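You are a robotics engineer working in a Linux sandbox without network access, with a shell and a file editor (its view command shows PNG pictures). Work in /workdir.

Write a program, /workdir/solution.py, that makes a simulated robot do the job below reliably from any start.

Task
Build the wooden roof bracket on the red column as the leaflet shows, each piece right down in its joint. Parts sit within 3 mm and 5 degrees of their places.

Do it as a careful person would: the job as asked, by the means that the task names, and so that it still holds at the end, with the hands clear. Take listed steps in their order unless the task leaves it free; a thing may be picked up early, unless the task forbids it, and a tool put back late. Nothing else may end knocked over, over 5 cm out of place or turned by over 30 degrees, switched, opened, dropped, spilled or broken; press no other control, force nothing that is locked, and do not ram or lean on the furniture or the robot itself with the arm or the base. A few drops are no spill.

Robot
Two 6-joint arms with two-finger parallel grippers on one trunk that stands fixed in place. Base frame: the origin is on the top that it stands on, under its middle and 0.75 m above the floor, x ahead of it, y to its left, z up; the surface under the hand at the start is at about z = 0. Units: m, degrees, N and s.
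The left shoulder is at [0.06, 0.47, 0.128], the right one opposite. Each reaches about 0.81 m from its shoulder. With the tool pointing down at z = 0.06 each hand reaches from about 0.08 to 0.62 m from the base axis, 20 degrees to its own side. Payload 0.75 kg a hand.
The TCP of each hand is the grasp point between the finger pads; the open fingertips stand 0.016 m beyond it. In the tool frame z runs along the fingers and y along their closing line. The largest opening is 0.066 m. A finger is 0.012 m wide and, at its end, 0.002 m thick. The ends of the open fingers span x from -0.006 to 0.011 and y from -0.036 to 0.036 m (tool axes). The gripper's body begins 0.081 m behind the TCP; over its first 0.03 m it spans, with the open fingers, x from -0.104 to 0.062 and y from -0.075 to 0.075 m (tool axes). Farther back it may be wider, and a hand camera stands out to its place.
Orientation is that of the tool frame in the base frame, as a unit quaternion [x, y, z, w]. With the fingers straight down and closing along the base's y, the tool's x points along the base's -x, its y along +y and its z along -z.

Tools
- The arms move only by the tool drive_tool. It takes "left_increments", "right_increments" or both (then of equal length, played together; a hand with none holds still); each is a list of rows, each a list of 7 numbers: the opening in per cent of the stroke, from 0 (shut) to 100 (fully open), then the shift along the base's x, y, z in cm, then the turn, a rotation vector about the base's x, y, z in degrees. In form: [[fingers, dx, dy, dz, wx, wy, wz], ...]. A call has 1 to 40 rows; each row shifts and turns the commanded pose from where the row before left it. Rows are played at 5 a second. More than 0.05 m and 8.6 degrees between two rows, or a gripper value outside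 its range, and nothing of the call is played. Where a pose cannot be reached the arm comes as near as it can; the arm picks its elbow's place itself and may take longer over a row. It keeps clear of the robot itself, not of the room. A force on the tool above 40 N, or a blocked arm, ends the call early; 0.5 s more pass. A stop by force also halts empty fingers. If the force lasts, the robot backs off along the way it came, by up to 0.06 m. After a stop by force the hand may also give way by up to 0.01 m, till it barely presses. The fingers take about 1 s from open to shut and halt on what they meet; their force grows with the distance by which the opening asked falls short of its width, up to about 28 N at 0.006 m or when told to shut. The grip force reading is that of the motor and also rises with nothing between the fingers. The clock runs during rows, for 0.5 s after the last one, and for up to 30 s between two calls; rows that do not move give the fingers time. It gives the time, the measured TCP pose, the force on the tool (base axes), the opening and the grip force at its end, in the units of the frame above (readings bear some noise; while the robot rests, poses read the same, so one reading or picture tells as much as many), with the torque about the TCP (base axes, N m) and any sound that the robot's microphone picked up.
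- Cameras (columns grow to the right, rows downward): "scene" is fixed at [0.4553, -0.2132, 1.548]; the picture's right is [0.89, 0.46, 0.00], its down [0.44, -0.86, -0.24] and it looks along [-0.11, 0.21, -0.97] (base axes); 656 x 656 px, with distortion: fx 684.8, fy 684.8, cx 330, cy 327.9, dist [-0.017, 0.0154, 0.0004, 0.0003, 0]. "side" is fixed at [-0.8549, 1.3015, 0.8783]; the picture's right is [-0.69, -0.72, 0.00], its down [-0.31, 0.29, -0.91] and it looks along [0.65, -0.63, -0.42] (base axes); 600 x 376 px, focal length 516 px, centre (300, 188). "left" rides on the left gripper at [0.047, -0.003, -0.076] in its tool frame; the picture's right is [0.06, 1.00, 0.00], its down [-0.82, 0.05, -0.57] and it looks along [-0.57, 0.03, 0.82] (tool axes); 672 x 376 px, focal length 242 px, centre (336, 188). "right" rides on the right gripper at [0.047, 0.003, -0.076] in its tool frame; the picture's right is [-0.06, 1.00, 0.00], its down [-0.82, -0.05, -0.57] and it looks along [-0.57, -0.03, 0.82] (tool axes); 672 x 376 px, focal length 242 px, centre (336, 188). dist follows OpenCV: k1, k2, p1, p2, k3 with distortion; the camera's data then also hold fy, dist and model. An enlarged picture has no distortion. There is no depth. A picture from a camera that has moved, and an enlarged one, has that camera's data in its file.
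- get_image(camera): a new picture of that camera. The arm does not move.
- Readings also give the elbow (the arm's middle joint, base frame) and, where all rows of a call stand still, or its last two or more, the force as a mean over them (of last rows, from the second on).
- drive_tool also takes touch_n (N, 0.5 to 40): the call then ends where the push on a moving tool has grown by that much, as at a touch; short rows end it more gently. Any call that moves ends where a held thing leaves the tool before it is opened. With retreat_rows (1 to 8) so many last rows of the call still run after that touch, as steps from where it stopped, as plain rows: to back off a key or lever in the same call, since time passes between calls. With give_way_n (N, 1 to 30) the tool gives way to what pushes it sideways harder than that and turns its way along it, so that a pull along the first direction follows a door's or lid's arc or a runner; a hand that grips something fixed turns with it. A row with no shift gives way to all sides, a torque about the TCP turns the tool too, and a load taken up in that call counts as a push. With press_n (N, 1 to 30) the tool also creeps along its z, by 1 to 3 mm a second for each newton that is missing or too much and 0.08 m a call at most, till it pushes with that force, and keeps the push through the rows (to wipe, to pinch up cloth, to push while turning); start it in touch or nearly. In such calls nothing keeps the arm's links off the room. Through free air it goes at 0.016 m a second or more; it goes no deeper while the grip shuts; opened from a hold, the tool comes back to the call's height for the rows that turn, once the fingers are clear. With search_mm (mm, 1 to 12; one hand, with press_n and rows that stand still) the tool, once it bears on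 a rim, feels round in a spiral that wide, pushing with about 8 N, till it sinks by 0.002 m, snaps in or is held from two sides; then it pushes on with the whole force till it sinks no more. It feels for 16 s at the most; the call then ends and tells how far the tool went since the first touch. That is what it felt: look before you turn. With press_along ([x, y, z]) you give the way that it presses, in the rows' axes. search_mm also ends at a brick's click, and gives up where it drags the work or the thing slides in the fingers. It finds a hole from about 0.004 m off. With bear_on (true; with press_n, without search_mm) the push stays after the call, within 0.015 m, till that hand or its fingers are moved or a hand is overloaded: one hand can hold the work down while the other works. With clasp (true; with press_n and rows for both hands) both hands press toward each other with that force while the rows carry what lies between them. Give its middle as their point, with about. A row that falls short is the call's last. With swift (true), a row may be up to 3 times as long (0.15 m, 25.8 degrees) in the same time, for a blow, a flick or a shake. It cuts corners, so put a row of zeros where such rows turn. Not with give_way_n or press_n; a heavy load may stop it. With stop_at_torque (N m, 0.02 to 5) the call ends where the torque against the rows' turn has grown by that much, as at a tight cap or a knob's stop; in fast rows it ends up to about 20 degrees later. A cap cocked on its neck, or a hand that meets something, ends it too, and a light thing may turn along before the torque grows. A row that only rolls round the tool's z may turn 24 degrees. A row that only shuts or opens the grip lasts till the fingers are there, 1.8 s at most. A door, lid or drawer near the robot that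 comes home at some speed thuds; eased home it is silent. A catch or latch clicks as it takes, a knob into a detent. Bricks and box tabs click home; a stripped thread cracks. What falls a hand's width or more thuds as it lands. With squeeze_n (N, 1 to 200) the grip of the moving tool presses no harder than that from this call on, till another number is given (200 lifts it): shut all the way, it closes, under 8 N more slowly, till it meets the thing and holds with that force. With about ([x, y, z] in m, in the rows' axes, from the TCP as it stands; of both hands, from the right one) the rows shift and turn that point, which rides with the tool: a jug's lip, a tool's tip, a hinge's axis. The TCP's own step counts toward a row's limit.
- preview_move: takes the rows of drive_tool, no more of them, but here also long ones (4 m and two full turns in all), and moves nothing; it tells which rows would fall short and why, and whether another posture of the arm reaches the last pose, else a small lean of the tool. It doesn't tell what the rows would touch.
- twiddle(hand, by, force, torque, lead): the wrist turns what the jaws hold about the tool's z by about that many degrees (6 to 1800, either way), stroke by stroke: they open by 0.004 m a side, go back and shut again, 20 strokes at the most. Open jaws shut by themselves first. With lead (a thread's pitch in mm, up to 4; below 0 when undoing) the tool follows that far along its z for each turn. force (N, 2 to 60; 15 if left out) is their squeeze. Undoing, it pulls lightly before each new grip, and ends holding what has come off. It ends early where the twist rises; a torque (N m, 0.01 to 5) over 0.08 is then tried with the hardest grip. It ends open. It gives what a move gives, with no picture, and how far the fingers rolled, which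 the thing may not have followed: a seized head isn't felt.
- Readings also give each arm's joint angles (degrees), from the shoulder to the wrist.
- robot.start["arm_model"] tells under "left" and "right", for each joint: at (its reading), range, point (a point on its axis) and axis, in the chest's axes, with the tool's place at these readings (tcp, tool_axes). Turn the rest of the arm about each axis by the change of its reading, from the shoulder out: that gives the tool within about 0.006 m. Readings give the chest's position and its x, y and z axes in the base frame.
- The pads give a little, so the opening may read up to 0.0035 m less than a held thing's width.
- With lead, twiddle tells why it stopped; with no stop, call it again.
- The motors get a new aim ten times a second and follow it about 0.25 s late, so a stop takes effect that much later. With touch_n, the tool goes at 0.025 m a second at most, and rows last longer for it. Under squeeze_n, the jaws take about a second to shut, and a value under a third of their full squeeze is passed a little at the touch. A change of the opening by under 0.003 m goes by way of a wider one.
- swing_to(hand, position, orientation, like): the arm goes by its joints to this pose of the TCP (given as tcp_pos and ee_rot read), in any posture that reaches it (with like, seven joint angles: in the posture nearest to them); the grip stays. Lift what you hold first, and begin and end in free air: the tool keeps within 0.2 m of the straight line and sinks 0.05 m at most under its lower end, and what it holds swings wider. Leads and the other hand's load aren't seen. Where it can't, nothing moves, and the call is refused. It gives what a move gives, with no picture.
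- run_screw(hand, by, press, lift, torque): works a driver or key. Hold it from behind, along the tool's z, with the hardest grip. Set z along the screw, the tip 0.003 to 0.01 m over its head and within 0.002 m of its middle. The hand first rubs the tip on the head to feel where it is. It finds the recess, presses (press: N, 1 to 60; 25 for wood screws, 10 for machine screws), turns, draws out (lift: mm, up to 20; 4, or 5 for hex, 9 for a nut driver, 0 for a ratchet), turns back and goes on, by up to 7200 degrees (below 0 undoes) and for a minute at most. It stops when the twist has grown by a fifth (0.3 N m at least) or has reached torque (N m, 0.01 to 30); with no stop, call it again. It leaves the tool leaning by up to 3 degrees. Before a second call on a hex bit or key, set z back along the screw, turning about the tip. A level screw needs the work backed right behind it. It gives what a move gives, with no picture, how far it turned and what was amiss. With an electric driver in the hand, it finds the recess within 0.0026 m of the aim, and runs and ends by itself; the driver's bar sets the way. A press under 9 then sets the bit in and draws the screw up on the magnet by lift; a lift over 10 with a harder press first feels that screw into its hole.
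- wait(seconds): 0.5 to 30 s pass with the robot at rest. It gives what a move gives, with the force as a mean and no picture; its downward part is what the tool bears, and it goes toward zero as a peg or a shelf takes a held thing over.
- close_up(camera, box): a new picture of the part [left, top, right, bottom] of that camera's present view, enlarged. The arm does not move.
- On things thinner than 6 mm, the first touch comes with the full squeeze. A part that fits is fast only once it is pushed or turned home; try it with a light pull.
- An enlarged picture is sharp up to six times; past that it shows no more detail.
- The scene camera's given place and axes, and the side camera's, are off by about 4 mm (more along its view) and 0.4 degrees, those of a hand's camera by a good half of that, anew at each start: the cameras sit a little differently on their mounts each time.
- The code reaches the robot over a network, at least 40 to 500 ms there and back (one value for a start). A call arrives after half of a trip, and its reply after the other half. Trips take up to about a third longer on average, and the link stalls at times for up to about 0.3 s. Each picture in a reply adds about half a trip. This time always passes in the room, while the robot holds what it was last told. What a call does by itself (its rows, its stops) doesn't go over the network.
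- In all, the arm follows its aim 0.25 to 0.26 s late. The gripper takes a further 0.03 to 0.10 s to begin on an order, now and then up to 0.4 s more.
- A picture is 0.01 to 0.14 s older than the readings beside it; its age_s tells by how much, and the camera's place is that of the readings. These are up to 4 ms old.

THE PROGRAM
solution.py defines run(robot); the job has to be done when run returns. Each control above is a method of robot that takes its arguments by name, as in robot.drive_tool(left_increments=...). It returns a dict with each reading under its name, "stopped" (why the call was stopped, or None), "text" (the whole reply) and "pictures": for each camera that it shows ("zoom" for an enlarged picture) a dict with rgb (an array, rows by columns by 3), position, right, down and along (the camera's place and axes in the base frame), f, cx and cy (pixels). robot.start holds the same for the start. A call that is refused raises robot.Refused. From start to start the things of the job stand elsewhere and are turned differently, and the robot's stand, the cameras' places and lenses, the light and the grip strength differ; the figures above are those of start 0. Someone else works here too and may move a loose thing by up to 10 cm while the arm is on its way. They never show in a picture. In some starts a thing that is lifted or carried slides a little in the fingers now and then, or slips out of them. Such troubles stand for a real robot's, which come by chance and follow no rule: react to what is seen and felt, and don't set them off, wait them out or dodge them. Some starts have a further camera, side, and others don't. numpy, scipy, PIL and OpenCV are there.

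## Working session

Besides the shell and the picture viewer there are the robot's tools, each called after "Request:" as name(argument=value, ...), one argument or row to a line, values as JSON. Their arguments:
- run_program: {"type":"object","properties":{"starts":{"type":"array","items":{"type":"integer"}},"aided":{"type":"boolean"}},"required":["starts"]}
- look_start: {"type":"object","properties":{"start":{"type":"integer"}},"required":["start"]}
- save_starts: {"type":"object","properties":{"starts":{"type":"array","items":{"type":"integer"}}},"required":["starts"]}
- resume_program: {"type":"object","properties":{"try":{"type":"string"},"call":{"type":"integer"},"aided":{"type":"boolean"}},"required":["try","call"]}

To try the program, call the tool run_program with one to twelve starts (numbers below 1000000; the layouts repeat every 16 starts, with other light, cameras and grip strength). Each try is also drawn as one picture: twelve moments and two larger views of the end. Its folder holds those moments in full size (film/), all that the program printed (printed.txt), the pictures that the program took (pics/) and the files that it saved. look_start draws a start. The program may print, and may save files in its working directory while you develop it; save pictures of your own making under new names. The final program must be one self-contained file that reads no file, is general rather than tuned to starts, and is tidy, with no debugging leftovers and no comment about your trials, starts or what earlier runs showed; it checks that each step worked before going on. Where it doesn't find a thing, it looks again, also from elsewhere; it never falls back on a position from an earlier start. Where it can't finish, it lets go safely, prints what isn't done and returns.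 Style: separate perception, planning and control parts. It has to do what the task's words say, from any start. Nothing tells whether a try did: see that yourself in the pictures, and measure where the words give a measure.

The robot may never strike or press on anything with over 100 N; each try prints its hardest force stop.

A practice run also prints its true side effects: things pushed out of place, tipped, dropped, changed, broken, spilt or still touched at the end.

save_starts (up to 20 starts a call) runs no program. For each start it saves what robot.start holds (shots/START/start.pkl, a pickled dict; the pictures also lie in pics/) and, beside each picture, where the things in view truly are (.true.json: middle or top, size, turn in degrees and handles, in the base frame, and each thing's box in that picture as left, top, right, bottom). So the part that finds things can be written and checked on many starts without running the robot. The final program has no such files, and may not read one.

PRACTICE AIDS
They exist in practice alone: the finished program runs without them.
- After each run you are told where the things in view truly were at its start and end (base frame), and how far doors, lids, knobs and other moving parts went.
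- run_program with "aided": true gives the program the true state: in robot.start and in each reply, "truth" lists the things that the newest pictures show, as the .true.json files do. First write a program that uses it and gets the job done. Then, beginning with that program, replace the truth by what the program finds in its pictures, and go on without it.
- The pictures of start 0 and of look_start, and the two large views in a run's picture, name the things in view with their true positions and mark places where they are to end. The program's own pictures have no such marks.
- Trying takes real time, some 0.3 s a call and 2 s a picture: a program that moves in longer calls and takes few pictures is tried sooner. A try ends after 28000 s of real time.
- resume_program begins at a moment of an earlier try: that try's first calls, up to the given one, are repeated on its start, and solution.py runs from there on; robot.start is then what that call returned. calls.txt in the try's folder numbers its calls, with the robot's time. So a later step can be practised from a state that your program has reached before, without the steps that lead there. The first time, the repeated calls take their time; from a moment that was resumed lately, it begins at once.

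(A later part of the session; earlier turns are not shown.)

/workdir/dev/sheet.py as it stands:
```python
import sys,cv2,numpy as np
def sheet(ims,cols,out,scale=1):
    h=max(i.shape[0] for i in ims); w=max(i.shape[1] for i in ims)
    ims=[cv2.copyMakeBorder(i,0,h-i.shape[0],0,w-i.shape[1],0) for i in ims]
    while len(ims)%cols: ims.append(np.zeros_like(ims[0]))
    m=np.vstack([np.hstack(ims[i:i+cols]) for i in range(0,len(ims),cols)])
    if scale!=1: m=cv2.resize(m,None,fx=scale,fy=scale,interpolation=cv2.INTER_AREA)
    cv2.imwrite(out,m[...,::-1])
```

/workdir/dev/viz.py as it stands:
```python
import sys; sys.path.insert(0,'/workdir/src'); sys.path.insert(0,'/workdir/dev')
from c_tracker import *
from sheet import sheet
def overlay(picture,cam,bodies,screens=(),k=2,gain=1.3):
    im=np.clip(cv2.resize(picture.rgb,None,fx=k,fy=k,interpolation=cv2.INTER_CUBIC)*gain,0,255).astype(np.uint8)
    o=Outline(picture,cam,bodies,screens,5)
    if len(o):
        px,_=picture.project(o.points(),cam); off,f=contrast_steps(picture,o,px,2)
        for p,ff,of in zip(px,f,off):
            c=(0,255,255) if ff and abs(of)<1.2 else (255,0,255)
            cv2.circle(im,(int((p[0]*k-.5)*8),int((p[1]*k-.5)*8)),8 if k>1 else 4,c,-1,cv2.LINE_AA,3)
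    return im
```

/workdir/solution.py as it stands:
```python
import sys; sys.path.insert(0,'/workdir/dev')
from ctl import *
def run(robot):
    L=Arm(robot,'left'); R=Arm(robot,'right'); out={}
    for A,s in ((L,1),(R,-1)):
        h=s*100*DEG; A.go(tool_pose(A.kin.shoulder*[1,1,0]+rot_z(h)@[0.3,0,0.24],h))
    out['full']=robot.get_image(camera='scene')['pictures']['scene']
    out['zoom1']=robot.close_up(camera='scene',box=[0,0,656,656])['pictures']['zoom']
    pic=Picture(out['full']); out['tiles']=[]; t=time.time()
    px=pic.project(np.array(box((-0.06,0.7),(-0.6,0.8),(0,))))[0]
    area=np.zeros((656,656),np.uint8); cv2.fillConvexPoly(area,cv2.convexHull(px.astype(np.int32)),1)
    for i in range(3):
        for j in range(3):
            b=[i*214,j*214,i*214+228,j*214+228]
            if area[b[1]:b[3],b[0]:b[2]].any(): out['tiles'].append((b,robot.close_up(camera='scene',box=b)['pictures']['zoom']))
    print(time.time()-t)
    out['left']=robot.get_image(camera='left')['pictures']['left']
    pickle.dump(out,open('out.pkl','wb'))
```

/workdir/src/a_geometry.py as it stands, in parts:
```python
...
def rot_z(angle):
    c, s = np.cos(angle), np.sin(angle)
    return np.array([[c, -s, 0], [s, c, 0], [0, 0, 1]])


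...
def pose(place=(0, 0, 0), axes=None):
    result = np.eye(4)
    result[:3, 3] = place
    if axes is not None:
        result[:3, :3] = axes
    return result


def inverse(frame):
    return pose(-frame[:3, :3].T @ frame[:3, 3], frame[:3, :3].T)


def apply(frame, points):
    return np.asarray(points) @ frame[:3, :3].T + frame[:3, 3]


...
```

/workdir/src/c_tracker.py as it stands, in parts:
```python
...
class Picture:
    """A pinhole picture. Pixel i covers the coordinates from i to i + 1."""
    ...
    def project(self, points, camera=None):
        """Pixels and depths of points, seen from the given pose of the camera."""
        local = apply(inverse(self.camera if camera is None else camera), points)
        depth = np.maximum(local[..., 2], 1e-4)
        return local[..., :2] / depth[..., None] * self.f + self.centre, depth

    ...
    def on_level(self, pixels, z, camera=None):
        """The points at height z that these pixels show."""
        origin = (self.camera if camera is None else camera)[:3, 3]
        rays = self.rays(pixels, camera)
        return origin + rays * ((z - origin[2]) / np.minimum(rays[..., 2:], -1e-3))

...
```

```bash
cd /workdir; cat > /tmp/an.py <<'EOF'
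import sys; sys.path.insert(0,'/workdir/dev')
from viz import *
import pickle
np.set_printoptions(precision=3,suppress=True,linewidth=220)
ims=[]
for s in (23,24):
    o=pickle.load(open(f'runs/016_start{s}/out.pkl','rb'))
    for b,d in [(None,o['full']),(None,o['zoom1'])]+o['tiles'][:4]: print(b,d['f'],d['cx'],d['cy'],d['along'],d['right'],d['rgb'].shape)
    ims+=[o['zoom1']['rgb']]+[d['rgb'] for b,d in o['tiles'] if b[:2] in([214,214],[0,214] if s==23 else [214,0])]
sheet(ims,3,'/tmp/a.png',0.85)
EOF
python3 /tmp/an.py
```

```text
None 570.5 330.0 327.9 [ 0.465  0.599 -0.652] [ 0.79  -0.613  0.   ] (656, 656, 3)
None 567.7 330.1 328.1 [ 0.465  0.599 -0.652] [ 0.79  -0.613  0.   ] (656, 656, 3)
[0, 0, 228, 228] 1628.7 947.0 941.5 [ 0.465  0.599 -0.652] [ 0.79  -0.613  0.   ] (656, 656, 3)
[0, 214, 228, 442] 1630.4 947.6 327.9 [ 0.465  0.599 -0.652] [ 0.79  -0.613  0.   ] (656, 656, 3)
[214, 0, 442, 228] 1629.8 333.9 941.4 [ 0.465  0.599 -0.652] [ 0.79  -0.613  0.   ] (656, 656, 3)
[214, 214, 442, 442] 1639.1 333.8 327.7 [ 0.465  0.599 -0.652] [ 0.79  -0.613  0.   ] (656, 656, 3)
None 657.6 330.0 327.9 [ 0.337  0.375 -0.864] [ 0.744 -0.668  0.   ] (656, 656, 3)
None 654.4 330.1 328.1 [ 0.337  0.375 -0.864] [ 0.744 -0.668  0.   ] (656, 656, 3)
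[0, 0, 228, 228] 1877.7 947.3 941.5 [ 0.337  0.375 -0.864] [ 0.744 -0.668  0.   ] (656, 656, 3)
[0, 214, 228, 442] 1881.1 947.8 327.9 [ 0.337  0.375 -0.864] [ 0.744 -0.668  0.   ] (656, 656, 3)
[0, 428, 228, 656] 1879.1 947.6 -285.9 [ 0.337  0.375 -0.864] [ 0.744 -0.668  0.   ] (656, 656, 3)
[214, 0, 442, 228] 1881.1 333.9 941.8 [ 0.337  0.375 -0.864] [ 0.744 -0.668  0.   ] (656, 656, 3)
```

View /tmp/a.png

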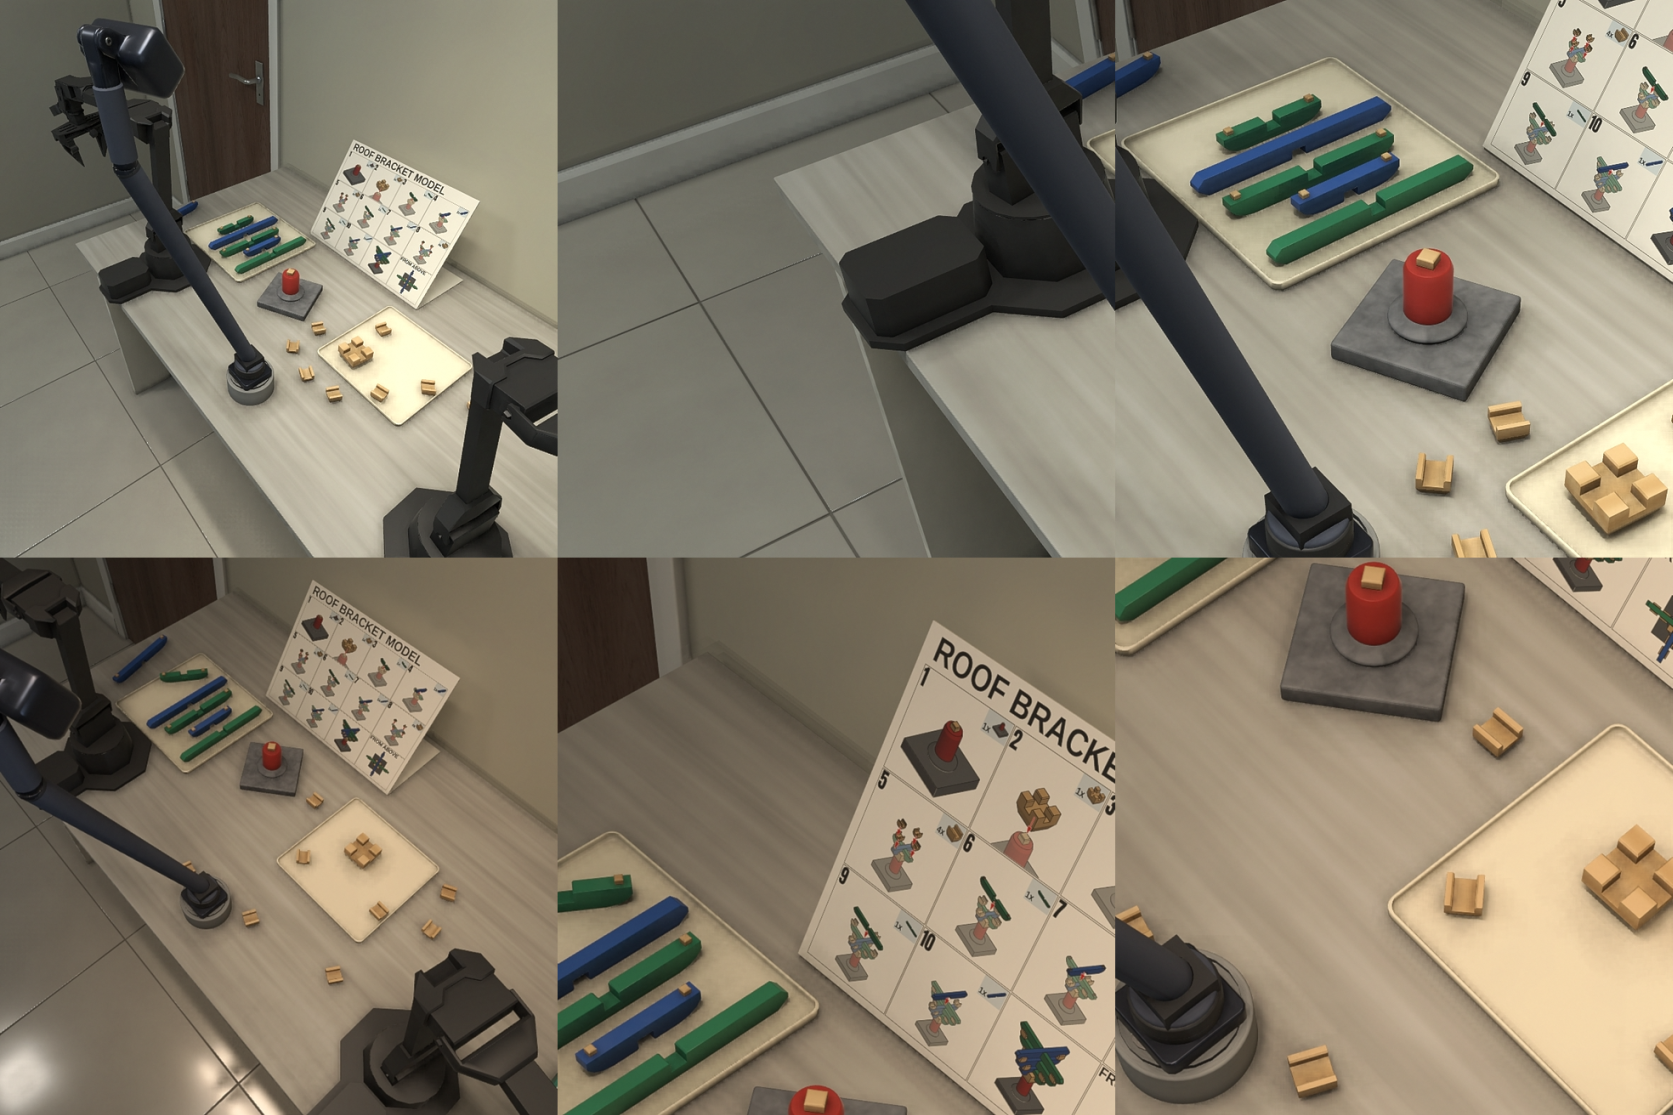

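```bash
cd /workdir; cat > /tmp/an.py <<'EOF'
import sys; sys.path.insert(0,'/workdir/dev')
from viz import *
import pickle
from scipy.optimize import least_squares
np.set_printoptions(precision=3,suppress=True,linewidth=220)
for s,px,back in ((23,[(311,235),(419,307),(480,201),(353,140)],(463,280)),(24,[(266,694-557.6),(389,795-557.6),(460,678-557.6),(313,580-557.6)],(440,753-557.6))):
    pic=Picture(pickle.load(open(f'runs/016_start{s}/out.pkl','rb'))['zoom1']); px=np.array(px)/.85
    def pts(p):
        x,y,a,w,d,h=p; return apply(pose((x,y,0),rot_z(a)),[(0,w/2,0),(0,-w/2,0),(d,-w/2,h),(d,w/2,h)])
    r=least_squares(lambda p:(pic.project(pts(p))[0]-px).ravel(),[.5,.1,0,.42,.1,.25]); p=r.x
    print(p,r.fun,apply(inverse(pose((p[0],p[1],0),rot_z(p[2]))),pic.on_level(np.array(back)/.85,0)))
EOF
python3 /tmp/an.py; sed -i "s/    print(time.time()-t)//" solution.py
```

```text
[0.47  0.136 0.021 0.408 0.144 0.257] [ 0.008 -0.779  0.156  0.781 -0.208 -0.782  0.071  0.805] [ 0.176 -0.21   0.   ]
[0.48  0.153 0.008 0.423 0.149 0.259] [ 0.283  0.628 -0.615 -0.902  0.653  0.664 -0.387 -0.42 ] [ 0.182 -0.214  0.   ]
```

Request:
run_program(
  starts=[0,1,2,3,4,5,6,9,10,27,28,29],
)

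```text
start 0: the program ran to its end; ended at 8 s after 14 calls; force stops 0; side effects: none; picture: runs/017_start0/film.png
truly, at the start (base frame, m): model column middle [0.341, 0.118, 0.047], turned -89.0 degrees; large block middle [0.597, -0.267, 0.017], turned -62.0 degrees; short green arm middle [0.337, 0.46, 0.018], turned 171.0 degrees; short blue arm middle [0.463, 0.146, 0.014], turned 93.0 degrees; small block middle [0.446, -0.214, 0.014], turned -179.0 degrees; small block middle [0.175, -0.175, 0.01], turned -100.0 degrees; small block middle [0.24, -0.269, 0.014], turned 109.0 degrees; small block middle [0.275, -0.002, 0.01], turned -119.0 degrees; long green arm middle [0.338, 0.36, 0.018], turned -1.0 degrees; long blue arm middle [0.411, 0.62, 0.014], turned 179.0 degrees; small block middle [0.065, -0.271, 0.01], turned -74.0 degrees; small block middle [0.362, -0.116, 0.014], turned 115.0 degrees; small block middle [0.166, 0.131, 0.01], turned 30.0 degrees; small block middle [0.324, -0.384, 0.01], turned -44.0 degrees; green beam middle [0.336, 0.268, 0.015], turned -1.0 degrees; blue beam middle [0.339, 0.406, 0.015], turned -1.0 degrees
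truly, at the end (base frame, m): model column middle [0.341, 0.118, 0.047], turned -89.0 degrees; large block middle [0.597, -0.267, 0.017], turned -62.0 degrees; short green arm middle [0.337, 0.46, 0.018], turned 171.0 degrees; short blue arm middle [0.463, 0.146, 0.014], turned 93.0 degrees; small block middle [0.446, -0.214, 0.014], turned -179.0 degrees; small block middle [0.175, -0.175, 0.01], turned -100.0 degrees; small block middle [0.24, -0.269, 0.014], turned 109.0 degrees; small block middle [0.275, -0.002, 0.01], turned -119.0 degrees; long green arm middle [0.338, 0.36, 0.018], turned -1.0 degrees; long blue arm middle [0.411, 0.62, 0.014], turned 179.0 degrees; small block middle [0.065, -0.271, 0.01], turned -74.0 degrees; small block middle [0.362, -0.116, 0.014], turned 115.0 degrees; small block middle [0.166, 0.131, 0.01], turned 30.0 degrees; small block middle [0.324, -0.384, 0.01], turned -44.0 degrees; green beam middle [0.336, 0.268, 0.015], turned -1.0 degrees; blue beam middle [0.339, 0.406, 0.015], turned -1.0 degrees

start 1: the program ran to its end; ended at 9 s after 12 calls; force stops 0; side effects: none; picture: runs/017_start1/film.png
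truly, at the start (base frame, m): model column middle [0.293, 0.042, 0.047], turned -156.0 degrees; large block middle [0.338, -0.24, 0.021], turned 130.0 degrees; short green arm middle [0.278, 0.408, 0.018], turned 1.0 degrees; short blue arm middle [0.281, 0.27, 0.018], turned 1.0 degrees; small block middle [0.352, -0.316, 0.014], turned 149.0 degrees; small block middle [0.248, -0.42, 0.01], turned 19.0 degrees; small block middle [0.335, 0.156, 0.01], turned 176.0 degrees; small block middle [0.488, -0.275, 0.01], turned 173.0 degrees; long green arm middle [0.28, 0.316, 0.018], turned 1.0 degrees; long blue arm middle [0.356, 0.571, 0.014], turned 171.0 degrees; small block middle [0.168, 0.017, 0.01], turned -50.0 degrees; small block middle [0.476, -0.389, 0.01], turned 179.0 degrees; small block middle [0.045, -0.305, 0.01], turned -102.0 degrees; small block middle [0.094, -0.189, 0.01], turned 172.0 degrees; green beam middle [0.282, 0.224, 0.015], turned 1.0 degrees; blue beam middle [0.287, 0.361, 0.015], turned 1.0 degrees
truly, at the end (base frame, m): model column middle [0.293, 0.042, 0.047], turned -156.0 degrees; large block middle [0.338, -0.24, 0.021], turned 130.0 degrees; short green arm middle [0.278, 0.408, 0.018], turned 1.0 degrees; short blue arm middle [0.281, 0.27, 0.018], turned 1.0 degrees; small block middle [0.352, -0.316, 0.014], turned 149.0 degrees; small block middle [0.248, -0.42, 0.01], turned 19.0 degrees; small block middle [0.335, 0.156, 0.01], turned 176.0 degrees; small block middle [0.488, -0.275, 0.01], turned 173.0 degrees; long green arm middle [0.28, 0.316, 0.018], turned 1.0 degrees; long blue arm middle [0.356, 0.571, 0.014], turned 171.0 degrees; small block middle [0.168, 0.017, 0.01], turned -50.0 degrees; small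 block middle [0.476, -0.389, 0.01], turned 179.0 degrees; small block middle [0.045, -0.305, 0.01], turned -102.0 degrees; small block middle [0.094, -0.189, 0.01], turned 172.0 degrees; green beam middle [0.282, 0.224, 0.015], turned 1.0 degrees; blue beam middle [0.287, 0.361, 0.015], turned 1.0 degrees

start 2: the program ran to its end; ended at 20 s after 14 calls; force stops 0; side effects: none; picture: runs/017_start2/film.png
truly, at the start (base frame, m): model column middle [0.328, -0.041, 0.047], turned -94.0 degrees; large block middle [0.28, -0.224, 0.021], turned -122.0 degrees; short green arm middle [0.355, 0.364, 0.018], turned 0.0 degrees; short blue arm middle [0.359, 0.521, 0.014], turned -171.0 degrees; small block middle [0.167, -0.266, 0.01], turned 51.0 degrees; small block middle [0.444, -0.443, 0.01], turned -155.0 degrees; small block middle [0.541, -0.299, 0.01], turned 70.0 degrees; small block middle [0.06, -0.083, 0.01], turned 154.0 degrees; long green arm middle [0.345, 0.218, 0.018], turned 2.0 degrees; long blue arm middle [0.355, 0.41, 0.018], turned 0.0 degrees; small block middle [0.49, -0.361, 0.01], turned -112.0 degrees; small block middle [0.439, -0.217, 0.014], turned 130.0 degrees; small block middle [0.386, -0.277, 0.014], turned 48.0 degrees; small block middle [0.431, -0.124, 0.01], turned -172.0 degrees; green beam middle [0.187, 0.135, 0.011], turned -20.0 degrees; blue beam middle [0.355, 0.318, 0.015], turned 0.0 degrees
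truly, at the end (base frame, m): model column middle [0.328, -0.041, 0.047], turned -94.0 degrees; large block middle [0.28, -0.224, 0.021], turned -122.0 degrees; short green arm middle [0.355, 0.364, 0.018], turned 0.0 degrees; short blue arm middle [0.359, 0.521, 0.014], turned -171.0 degrees; small block middle [0.167, -0.266, 0.01], turned 51.0 degrees; small block middle [0.444, -0.443, 0.01], turned -155.0 degrees; small block middle [0.541, -0.299, 0.01], turned 70.0 degrees; small block middle [0.06, -0.083, 0.01], turned 154.0 degrees; long green arm middle [0.345, 0.218, 0.018], turned 2.0 degrees; long blue arm middle [0.355, 0.41, 0.018], turned 0.0 degrees; small block middle [0.49, -0.361, 0.01], turned -112.0 degrees; small block middle [0.439, -0.217, 0.014], turned 130.0 degrees; small block middle [0.386, -0.277, 0.014], turned 48.0 degrees; small block middle [0.431, -0.124, 0.01], turned -172.0 degrees; green beam middle [0.187, 0.135, 0.011], turned -20.0 degrees; blue beam middle [0.355, 0.318, 0.015], turned 0.0 degrees

start 3: the program ran to its end; ended at 18 s after 14 calls; force stops 0; side effects: none; picture: runs/017_start3/film.png
truly, at the start (base frame, m): model column middle [0.193, -0.005, 0.047], turned 2.0 degrees; large block middle [0.084, -0.277, 0.017], turned 52.0 degrees; short green arm middle [0.296, 0.309, 0.018], turned -3.0 degrees; short blue arm middle [0.219, 0.181, 0.018], turned -13.0 degrees; small block middle [0.34, -0.035, 0.01], turned -6.0 degrees; small block middle [0.542, -0.303, 0.01], turned 20.0 degrees; small block middle [0.414, -0.049, 0.01], turned -7.0 degrees; small block middle [0.353, -0.429, 0.014], turned 24.0 degrees; long green arm middle [0.291, 0.217, 0.018], turned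 -3.0 degrees; long blue arm middle [0.298, 0.355, 0.018], turned -3.0 degrees; small block middle [0.175, -0.551, 0.01], turned -150.0 degrees; small block middle [0.097, -0.132, 0.01], turned -57.0 degrees; small block middle [0.197, -0.148, 0.01], turned -95.0 degrees; small block middle [0.328, -0.087, 0.01], turned 88.0 degrees; green beam middle [0.286, 0.125, 0.015], turned -3.0 degrees; blue beam middle [0.293, 0.263, 0.015], turned -3.0 degrees
truly, at the end (base frame, m): model column middle [0.193, -0.005, 0.047], turned 2.0 degrees; large block middle [0.084, -0.277, 0.017], turned 52.0 degrees; short green arm middle [0.296, 0.309, 0.018], turned -3.0 degrees; short blue arm middle [0.219, 0.181, 0.018], turned -13.0 degrees; small block middle [0.34, -0.035, 0.01], turned -6.0 degrees; small block middle [0.542, -0.303, 0.01], turned 20.0 degrees; small block middle [0.414, -0.049, 0.01], turned -7.0 degrees; small block middle [0.353, -0.429, 0.014], turned 24.0 degrees; long green arm middle [0.291, 0.217, 0.018], turned -3.0 degrees; long blue arm middle [0.298, 0.355, 0.018], turned -3.0 degrees; small block middle [0.175, -0.551, 0.01], turned -150.0 degrees; small block middle [0.097, -0.132, 0.01], turned -57.0 degrees; small block middle [0.197, -0.148, 0.01], turned -95.0 degrees; small block middle [0.328, -0.087, 0.01], turned 88.0 degrees; green beam middle [0.286, 0.125, 0.015], turned -3.0 degrees; blue beam middle [0.293, 0.263, 0.015], turned -3.0 degrees

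start 4: the program ran to its end; ended at 21 s after 14 calls; force stops 0; side effects: none; picture: runs/017_start4/film.png
truly, at the start (base frame, m): model column middle [0.323, -0.05, 0.047], turned -73.0 degrees; large block middle [0.326, -0.313, 0.021], turned 176.0 degrees; short green arm middle [0.328, 0.517, 0.014], turned 34.0 degrees; short blue arm middle [0.337, 0.195, 0.018], turned 169.0 degrees; small block middle [0.329, -0.192, 0.014], turned -33.0 degrees; small block middle [0.076, -0.207, 0.01], turned -67.0 degrees; small block middle [0.341, -0.38, 0.014], turned 5.0 degrees; small block middle [0.347, -0.478, 0.01], turned -44.0 degrees; long green arm middle [0.376, 0.251, 0.018], turned 179.0 degrees; long blue arm middle [0.388, 0.382, 0.018], turned 173.0 degrees; small block middle [0.166, -0.299, 0.01], turned 69.0 degrees; small block middle [0.559, -0.243, 0.01], turned -162.0 degrees; small block middle [0.053, -0.068, 0.01], turned 36.0 degrees; small block middle [0.437, -0.297, 0.014], turned -179.0 degrees; green beam middle [0.352, 0.101, 0.011], turned 173.0 degrees; blue beam middle [0.355, 0.318, 0.015], turned 0.0 degrees
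truly, at the end (base frame, m): model column middle [0.323, -0.05, 0.047], turned -73.0 degrees; large block middle [0.326, -0.313, 0.021], turned 176.0 degrees; short green arm middle [0.328, 0.517, 0.014], turned 34.0 degrees; short blue arm middle [0.337, 0.195, 0.018], turned 169.0 degrees; small block middle [0.329, -0.192, 0.014], turned -33.0 degrees; small block middle [0.076, -0.207, 0.01], turned -67.0 degrees; small block middle [0.341, -0.38, 0.014], turned 5.0 degrees; small block middle [0.347, -0.478, 0.01], turned -44.0 degrees; long green arm middle [0.376, 0.251, 0.018], turned 179.0 degrees; long blue arm middle [0.388, 0.382, 0.018], turned 173.0 degrees; small block middle [0.166, -0.299, 0.01], turned 69.0 degrees; small block middle [0.559, -0.243, 0.01], turned -162.0 degrees; small block middle [0.053, -0.068, 0.01], turned 36.0 degrees; small block middle [0.437, -0.297, 0.014], turned -179.0 degrees; green beam middle [0.352, 0.101, 0.011], turned 173.0 degrees; blue beam middle [0.355, 0.318, 0.015], turned 0.0 degrees

start 5: the program ran to its end; ended at 14 s after 13 calls; force stops 0; side effects: none; picture: runs/017_start5/film.png
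truly, at the start (base frame, m): model column middle [0.342, -0.006, 0.047], turned -87.0 degrees; large block middle [0.142, -0.091, 0.017], turned -147.0 degrees; short green arm middle [0.423, 0.265, 0.018], turned 161.0 degrees; short blue arm middle [0.289, 0.116, 0.014], turned -167.0 degrees; small block middle [0.336, -0.307, 0.014], turned 61.0 degrees; small block middle [0.126, -0.176, 0.01], turned 45.0 degrees; small block middle [0.547, -0.352, 0.01], turned 56.0 degrees; small block middle [0.516, -0.269, 0.01], turned 9.0 degrees; long green arm middle [0.375, 0.521, 0.014], turned -178.0 degrees; long blue arm middle [0.355, 0.41, 0.018], turned 0.0 degrees; small block middle [0.357, -0.12, 0.01], turned 109.0 degrees; small block middle [0.318, -0.225, 0.014], turned 135.0 degrees; small block middle [0.205, -0.418, 0.01], turned -175.0 degrees; small block middle [0.456, -0.024, 0.01], turned -146.0 degrees; green beam middle [0.165, 0.211, 0.011], turned -79.0 degrees; blue beam middle [0.361, 0.358, 0.015], turned 173.0 degrees
truly, at the end (base frame, m): model column middle [0.342, -0.006, 0.047], turned -87.0 degrees; large block middle [0.142, -0.091, 0.017], turned -147.0 degrees; short green arm middle [0.423, 0.265, 0.018], turned 161.0 degrees; short blue arm middle [0.289, 0.116, 0.014], turned -167.0 degrees; small block middle [0.336, -0.307, 0.014], turned 61.0 degrees; small block middle [0.126, -0.176, 0.01], turned 45.0 degrees; small block middle [0.547, -0.352, 0.01], turned 56.0 degrees; small block middle [0.516, -0.269, 0.01], turned 9.0 degrees; long green arm middle [0.375, 0.521, 0.014], turned -178.0 degrees; long blue arm middle [0.355, 0.41, 0.018], turned 0.0 degrees; small block middle [0.357, -0.12, 0.01], turned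 109.0 degrees; small block middle [0.318, -0.225, 0.014], turned 135.0 degrees; small block middle [0.205, -0.418, 0.01], turned -175.0 degrees; small block middle [0.456, -0.024, 0.01], turned -146.0 degrees; green beam middle [0.165, 0.211, 0.011], turned -79.0 degrees; blue beam middle [0.361, 0.358, 0.015], turned 173.0 degrees

start 6: the program ran to its end; ended at 14 s after 14 calls; force stops 0; side effects: none; picture: runs/017_start6/film.png
truly, at the start (base frame, m): model column middle [0.305, -0.022, 0.047], turned 19.0 degrees; large block middle [0.282, -0.348, 0.021], turned 3.0 degrees; short green arm middle [0.288, 0.105, 0.014], turned 172.0 degrees; short blue arm middle [0.355, 0.226, 0.018], turned 0.0 degrees; small block middle [0.375, -0.335, 0.014], turned -50.0 degrees; small block middle [0.186, -0.068, 0.01], turned 176.0 degrees; small block middle [0.24, -0.233, 0.014], turned 100.0 degrees; small block middle [0.181, -0.282, 0.01], turned -175.0 degrees; long green arm middle [0.428, 0.017, 0.014], turned -100.0 degrees; long blue arm middle [0.357, 0.502, 0.014], turned -31.0 degrees; small block middle [0.327, -0.477, 0.01], turned -7.0 degrees; small block middle [0.091, -0.126, 0.01], turned -43.0 degrees; small block middle [0.209, -0.495, 0.01], turned 128.0 degrees; small block middle [0.6, -0.315, 0.01], turned 7.0 degrees; green beam middle [0.355, 0.18, 0.015], turned 0.0 degrees; blue beam middle [0.345, 0.357, 0.015], turned -176.0 degrees
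truly, at the end (base frame, m): model column middle [0.305, -0.022, 0.047], turned 19.0 degrees; large block middle [0.282, -0.348, 0.021], turned 3.0 degrees; short green arm middle [0.288, 0.105, 0.014], turned 172.0 degrees; short blue arm middle [0.355, 0.226, 0.018], turned 0.0 degrees; small block middle [0.375, -0.335, 0.014], turned -50.0 degrees; small block middle [0.186, -0.068, 0.01], turned 176.0 degrees; small block middle [0.24, -0.233, 0.014], turned 100.0 degrees; small block middle [0.181, -0.282, 0.01], turned -175.0 degrees; long green arm middle [0.428, 0.017, 0.014], turned -100.0 degrees; long blue arm middle [0.357, 0.502, 0.014], turned -31.0 degrees; small block middle [0.327, -0.477, 0.01], turned -7.0 degrees; small block middle [0.091, -0.126, 0.01], turned -43.0 degrees; small block middle [0.209, -0.495, 0.01], turned 128.0 degrees; small block middle [0.6, -0.315, 0.01], turned 7.0 degrees; green beam middle [0.355, 0.18, 0.015], turned 0.0 degrees; blue beam middle [0.345, 0.357, 0.015], turned -176.0 degrees

start 9: the program ran to its end; ended at 8 s after 14 calls; force stops 0; side effects: none; picture: runs/017_start9/film.png
truly, at the start (base frame, m): model column middle [0.309, 0.064, 0.047], turned -97.0 degrees; large block middle [0.417, -0.14, 0.021], turned 29.0 degrees; short green arm middle [0.372, 0.441, 0.018], turned 176.0 degrees; short blue arm middle [0.377, 0.349, 0.018], turned 180.0 degrees; small block middle [0.425, -0.045, 0.01], turned -44.0 degrees; small block middle [0.488, -0.296, 0.01], turned 107.0 degrees; small block middle [0.423, -0.276, 0.014], turned 158.0 degrees; small block middle [0.183, 0.001, 0.01], turned -40.0 degrees; long green arm middle [0.372, 0.179, 0.014], turned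 173.0 degrees; long blue arm middle [0.326, 0.493, 0.018], turned 0.0 degrees; small block middle [0.421, 0.067, 0.01], turned -139.0 degrees; small block middle [0.08, -0.112, 0.01], turned -131.0 degrees; small block middle [0.181, 0.145, 0.01], turned 150.0 degrees; small block middle [0.168, 0.078, 0.01], turned 87.0 degrees; green beam middle [0.325, 0.263, 0.015], turned 0.0 degrees; blue beam middle [0.246, 0.61, 0.011], turned 159.0 degrees
truly, at the end (base frame, m): model column middle [0.309, 0.064, 0.047], turned -97.0 degrees; large block middle [0.417, -0.14, 0.021], turned 29.0 degrees; short green arm middle [0.372, 0.441, 0.018], turned 176.0 degrees; short blue arm middle [0.377, 0.349, 0.018], turned 180.0 degrees; small block middle [0.425, -0.045, 0.01], turned -44.0 degrees; small block middle [0.488, -0.296, 0.01], turned 107.0 degrees; small block middle [0.423, -0.276, 0.014], turned 158.0 degrees; small block middle [0.183, 0.001, 0.01], turned -40.0 degrees; long green arm middle [0.372, 0.179, 0.014], turned 173.0 degrees; long blue arm middle [0.326, 0.493, 0.018], turned 0.0 degrees; small block middle [0.421, 0.067, 0.01], turned -139.0 degrees; small block middle [0.08, -0.112, 0.01], turned -131.0 degrees; small block middle [0.181, 0.145, 0.01], turned 150.0 degrees; small block middle [0.168, 0.078, 0.01], turned 87.0 degrees; green beam middle [0.325, 0.263, 0.015], turned 0.0 degrees; blue beam middle [0.246, 0.61, 0.011], turned 159.0 degrees

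start 10: the program ran to its end; ended at 16 s after 13 calls; force stops 0; side effects: none; picture: runs/017_start10/film.png
truly, at the start (base frame, m): model column middle [0.36, -0.041, 0.047], turned 105.0 degrees; large block middle [0.271, -0.306, 0.021], turned 106.0 degrees; short green arm middle [0.341, 0.393, 0.018], turned -8.0 degrees; short blue arm middle [0.292, 0.346, 0.018], turned 178.0 degrees; small block middle [0.34, -0.326, 0.014], turned 39.0 degrees; small block middle [0.519, -0.458, 0.01], turned 58.0 degrees; small block middle [0.476, -0.051, 0.01], turned 5.0 degrees; small block middle [0.563, -0.228, 0.01], turned 93.0 degrees; long green arm middle [0.328, 0.302, 0.018], turned -8.0 degrees; long blue arm middle [0.347, 0.438, 0.018], turned -8.0 degrees; small block middle [0.445, -0.217, 0.014], turned 74.0 degrees; small block middle [0.117, -0.144, 0.01], turned 59.0 degrees; small block middle [0.192, -0.376, 0.01], turned 58.0 degrees; small block middle [0.212, 0.112, 0.01], turned 165.0 degrees; green beam middle [0.315, 0.21, 0.015], turned -8.0 degrees; blue beam middle [0.377, 0.496, 0.011], turned -16.0 degrees
truly, at the end (base frame, m): model column middle [0.36, -0.041, 0.047], turned 105.0 degrees; large block middle [0.271, -0.306, 0.021], turned 106.0 degrees; short green arm middle [0.341, 0.393, 0.018], turned -8.0 degrees; short blue arm middle [0.292, 0.346, 0.018], turned 178.0 degrees; small block middle [0.34, -0.326, 0.014], turned 39.0 degrees; small block middle [0.519, -0.458, 0.01], turned 58.0 degrees; small block middle [0.476, -0.051, 0.01], turned 5.0 degrees; small block middle [0.563, -0.228, 0.01], turned 93.0 degrees; long green arm middle [0.328, 0.302, 0.018], turned -8.0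 degrees; long blue arm middle [0.347, 0.438, 0.018], turned -8.0 degrees; small block middle [0.445, -0.217, 0.014], turned 74.0 degrees; small block middle [0.117, -0.144, 0.01], turned 59.0 degrees; small block middle [0.192, -0.376, 0.01], turned 58.0 degrees; small block middle [0.212, 0.112, 0.01], turned 165.0 degrees; green beam middle [0.315, 0.21, 0.015], turned -8.0 degrees; blue beam middle [0.377, 0.496, 0.011], turned -16.0 degrees

start 27: the program ran to its end; ended at 11 s after 14 calls; force stops 0; side effects: none; picture: runs/017_start27/film.png
truly, at the start (base frame, m): model column middle [0.326, 0.2, 0.047], turned -89.0 degrees; large block middle [0.46, 0.188, 0.017], turned 37.0 degrees; short green arm middle [0.284, 0.618, 0.018], turned -25.0 degrees; short blue arm middle [0.39, 0.442, 0.018], turned -4.0 degrees; small block middle [0.345, -0.161, 0.014], turned -14.0 degrees; small block middle [0.163, -0.021, 0.01], turned 95.0 degrees; small block middle [0.131, -0.279, 0.01], turned 126.0 degrees; small block middle [0.257, -0.28, 0.01], turned -180.0 degrees; long green arm middle [0.325, 0.483, 0.018], turned 2.0 degrees; long blue arm middle [0.31, 0.725, 0.014], turned -165.0 degrees; small block middle [0.369, -0.316, 0.01], turned 110.0 degrees; small block middle [0.646, -0.104, 0.01], turned 40.0 degrees; small block middle [0.202, 0.179, 0.01], turned -94.0 degrees; small block middle [0.361, 0.102, 0.01], turned -179.0 degrees; green beam middle [0.248, 0.314, 0.011], turned -180.0 degrees; blue beam middle [0.323, 0.529, 0.015], turned 2.0 degrees
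truly, at the end (base frame, m): model column middle [0.326, 0.2, 0.047], turned -89.0 degrees; large block middle [0.46, 0.188, 0.017], turned 37.0 degrees; short green arm middle [0.284, 0.618, 0.018], turned -25.0 degrees; short blue arm middle [0.39, 0.442, 0.018], turned -4.0 degrees; small block middle [0.345, -0.161, 0.014], turned -14.0 degrees; small block middle [0.163, -0.021, 0.01], turned 95.0 degrees; small block middle [0.131, -0.279, 0.01], turned 126.0 degrees; small block middle [0.257, -0.28, 0.01], turned -180.0 degrees; long green arm middle [0.325, 0.483, 0.018], turned 2.0 degrees; long blue arm middle [0.31, 0.725, 0.014], turned -165.0 degrees; small block middle [0.369, -0.316, 0.01], turned 110.0 degrees; small block middle [0.646, -0.104, 0.01], turned 40.0 degrees; small block middle [0.202, 0.179, 0.01], turned -94.0 degrees; small block middle [0.361, 0.102, 0.01], turned -179.0 degrees; green beam middle [0.248, 0.314, 0.011], turned -180.0 degrees; blue beam middle [0.323, 0.529, 0.015], turned 2.0 degrees

start 28: the program ran to its end; ended at 14 s after 13 calls; force stops 0; side effects: none; picture: runs/017_start28/film.png
truly, at the start (base frame, m): model column middle [0.317, -0.005, 0.047], turned -97.0 degrees; large block middle [0.359, -0.214, 0.021], turned 92.0 degrees; short green arm middle [0.355, 0.364, 0.018], turned 0.0 degrees; short blue arm middle [0.355, 0.226, 0.018], turned 0.0 degrees; small block middle [0.169, -0.367, 0.01], turned 2.0 degrees; small block middle [0.454, 0.014, 0.01], turned 69.0 degrees; small block middle [0.431, 0.081, 0.01], turned -147.0 degrees; small block middle [0.525, -0.408, 0.01], turned -23.0 degrees; long green arm middle [0.355, 0.272, 0.018], turned 0.0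 degrees; long blue arm middle [0.355, 0.513, 0.014], turned 147.0 degrees; small block middle [0.426, -0.052, 0.01], turned -74.0 degrees; small block middle [0.583, -0.253, 0.01], turned -22.0 degrees; small block middle [0.282, -0.37, 0.014], turned 21.0 degrees; small block middle [0.466, -0.111, 0.01], turned 165.0 degrees; green beam middle [0.355, 0.18, 0.015], turned 0.0 degrees; blue beam middle [0.355, 0.318, 0.015], turned 0.0 degrees
truly, at the end (base frame, m): model column middle [0.317, -0.005, 0.047], turned -97.0 degrees; large block middle [0.359, -0.214, 0.021], turned 92.0 degrees; short green arm middle [0.355, 0.364, 0.018], turned 0.0 degrees; short blue arm middle [0.355, 0.226, 0.018], turned 0.0 degrees; small block middle [0.169, -0.367, 0.01], turned 2.0 degrees; small block middle [0.454, 0.014, 0.01], turned 69.0 degrees; small block middle [0.431, 0.081, 0.01], turned -147.0 degrees; small block middle [0.525, -0.408, 0.01], turned -23.0 degrees; long green arm middle [0.355, 0.272, 0.018], turned 0.0 degrees; long blue arm middle [0.355, 0.513, 0.014], turned 147.0 degrees; small block middle [0.426, -0.052, 0.01], turned -74.0 degrees; small block middle [0.583, -0.253, 0.01], turned -22.0 degrees; small block middle [0.282, -0.37, 0.014], turned 21.0 degrees; small block middle [0.466, -0.111, 0.01], turned 165.0 degrees; green beam middle [0.355, 0.18, 0.015], turned 0.0 degrees; blue beam middle [0.355, 0.318, 0.015], turned 0.0 degrees

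start 29: the program ran to its end; ended at 19 s after 14 calls; force stops 0; side effects: none; picture: runs/017_start29/film.png
truly, at the start (base frame, m): model column middle [0.325, 0.038, 0.047], turned 4.0 degrees; large block middle [0.164, -0.257, 0.017], turned -110.0 degrees; short green arm middle [0.313, 0.402, 0.018], turned 18.0 degrees; short blue arm middle [0.337, 0.212, 0.018], turned -2.0 degrees; small block middle [0.403, -0.105, 0.01], turned 53.0 degrees; small block middle [0.378, -0.472, 0.01], turned 10.0 degrees; small block middle [0.511, -0.27, 0.01], turned 106.0 degrees; small block middle [0.073, -0.325, 0.01], turned -157.0 degrees; long green arm middle [0.339, 0.258, 0.018], turned -2.0 degrees; long blue arm middle [0.425, 0.515, 0.014], turned -27.0 degrees; small block middle [0.437, -0.463, 0.01], turned -96.0 degrees; small block middle [0.334, -0.085, 0.01], turned -29.0 degrees; small block middle [0.275, -0.382, 0.014], turned 93.0 degrees; small block middle [0.11, -0.138, 0.01], turned 66.0 degrees; green beam middle [0.336, 0.166, 0.015], turned -2.0 degrees; blue beam middle [0.34, 0.304, 0.015], turned -2.0 degrees
truly, at the end (base frame, m): model column middle [0.325, 0.038, 0.047], turned 4.0 degrees; large block middle [0.164, -0.257, 0.017], turned -110.0 degrees; short green arm middle [0.313, 0.402, 0.018], turned 18.0 degrees; short blue arm middle [0.337, 0.212, 0.018], turned -2.0 degrees; small block middle [0.403, -0.105, 0.01], turned 53.0 degrees; small block middle [0.378, -0.472, 0.01], turned 10.0 degrees; small block middle [0.511, -0.27, 0.01], turned 106.0 degrees; small block middle [0.073, -0.325, 0.01], turned -157.0 degrees; long green arm middle [0.339, 0.258, 0.018], turned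 -2.0 degrees; long blue arm middle [0.425, 0.515, 0.014], turned -27.0 degrees; small block middle [0.437, -0.463, 0.01], turned -96.0 degrees; small block middle [0.334, -0.085, 0.01], turned -29.0 degrees; small block middle [0.275, -0.382, 0.014], turned 93.0 degrees; small block middle [0.11, -0.138, 0.01], turned 66.0 degrees; green beam middle [0.336, 0.166, 0.015], turned -2.0 degrees; blue beam middle [0.34, 0.304, 0.015], turned -2.0 degrees
```

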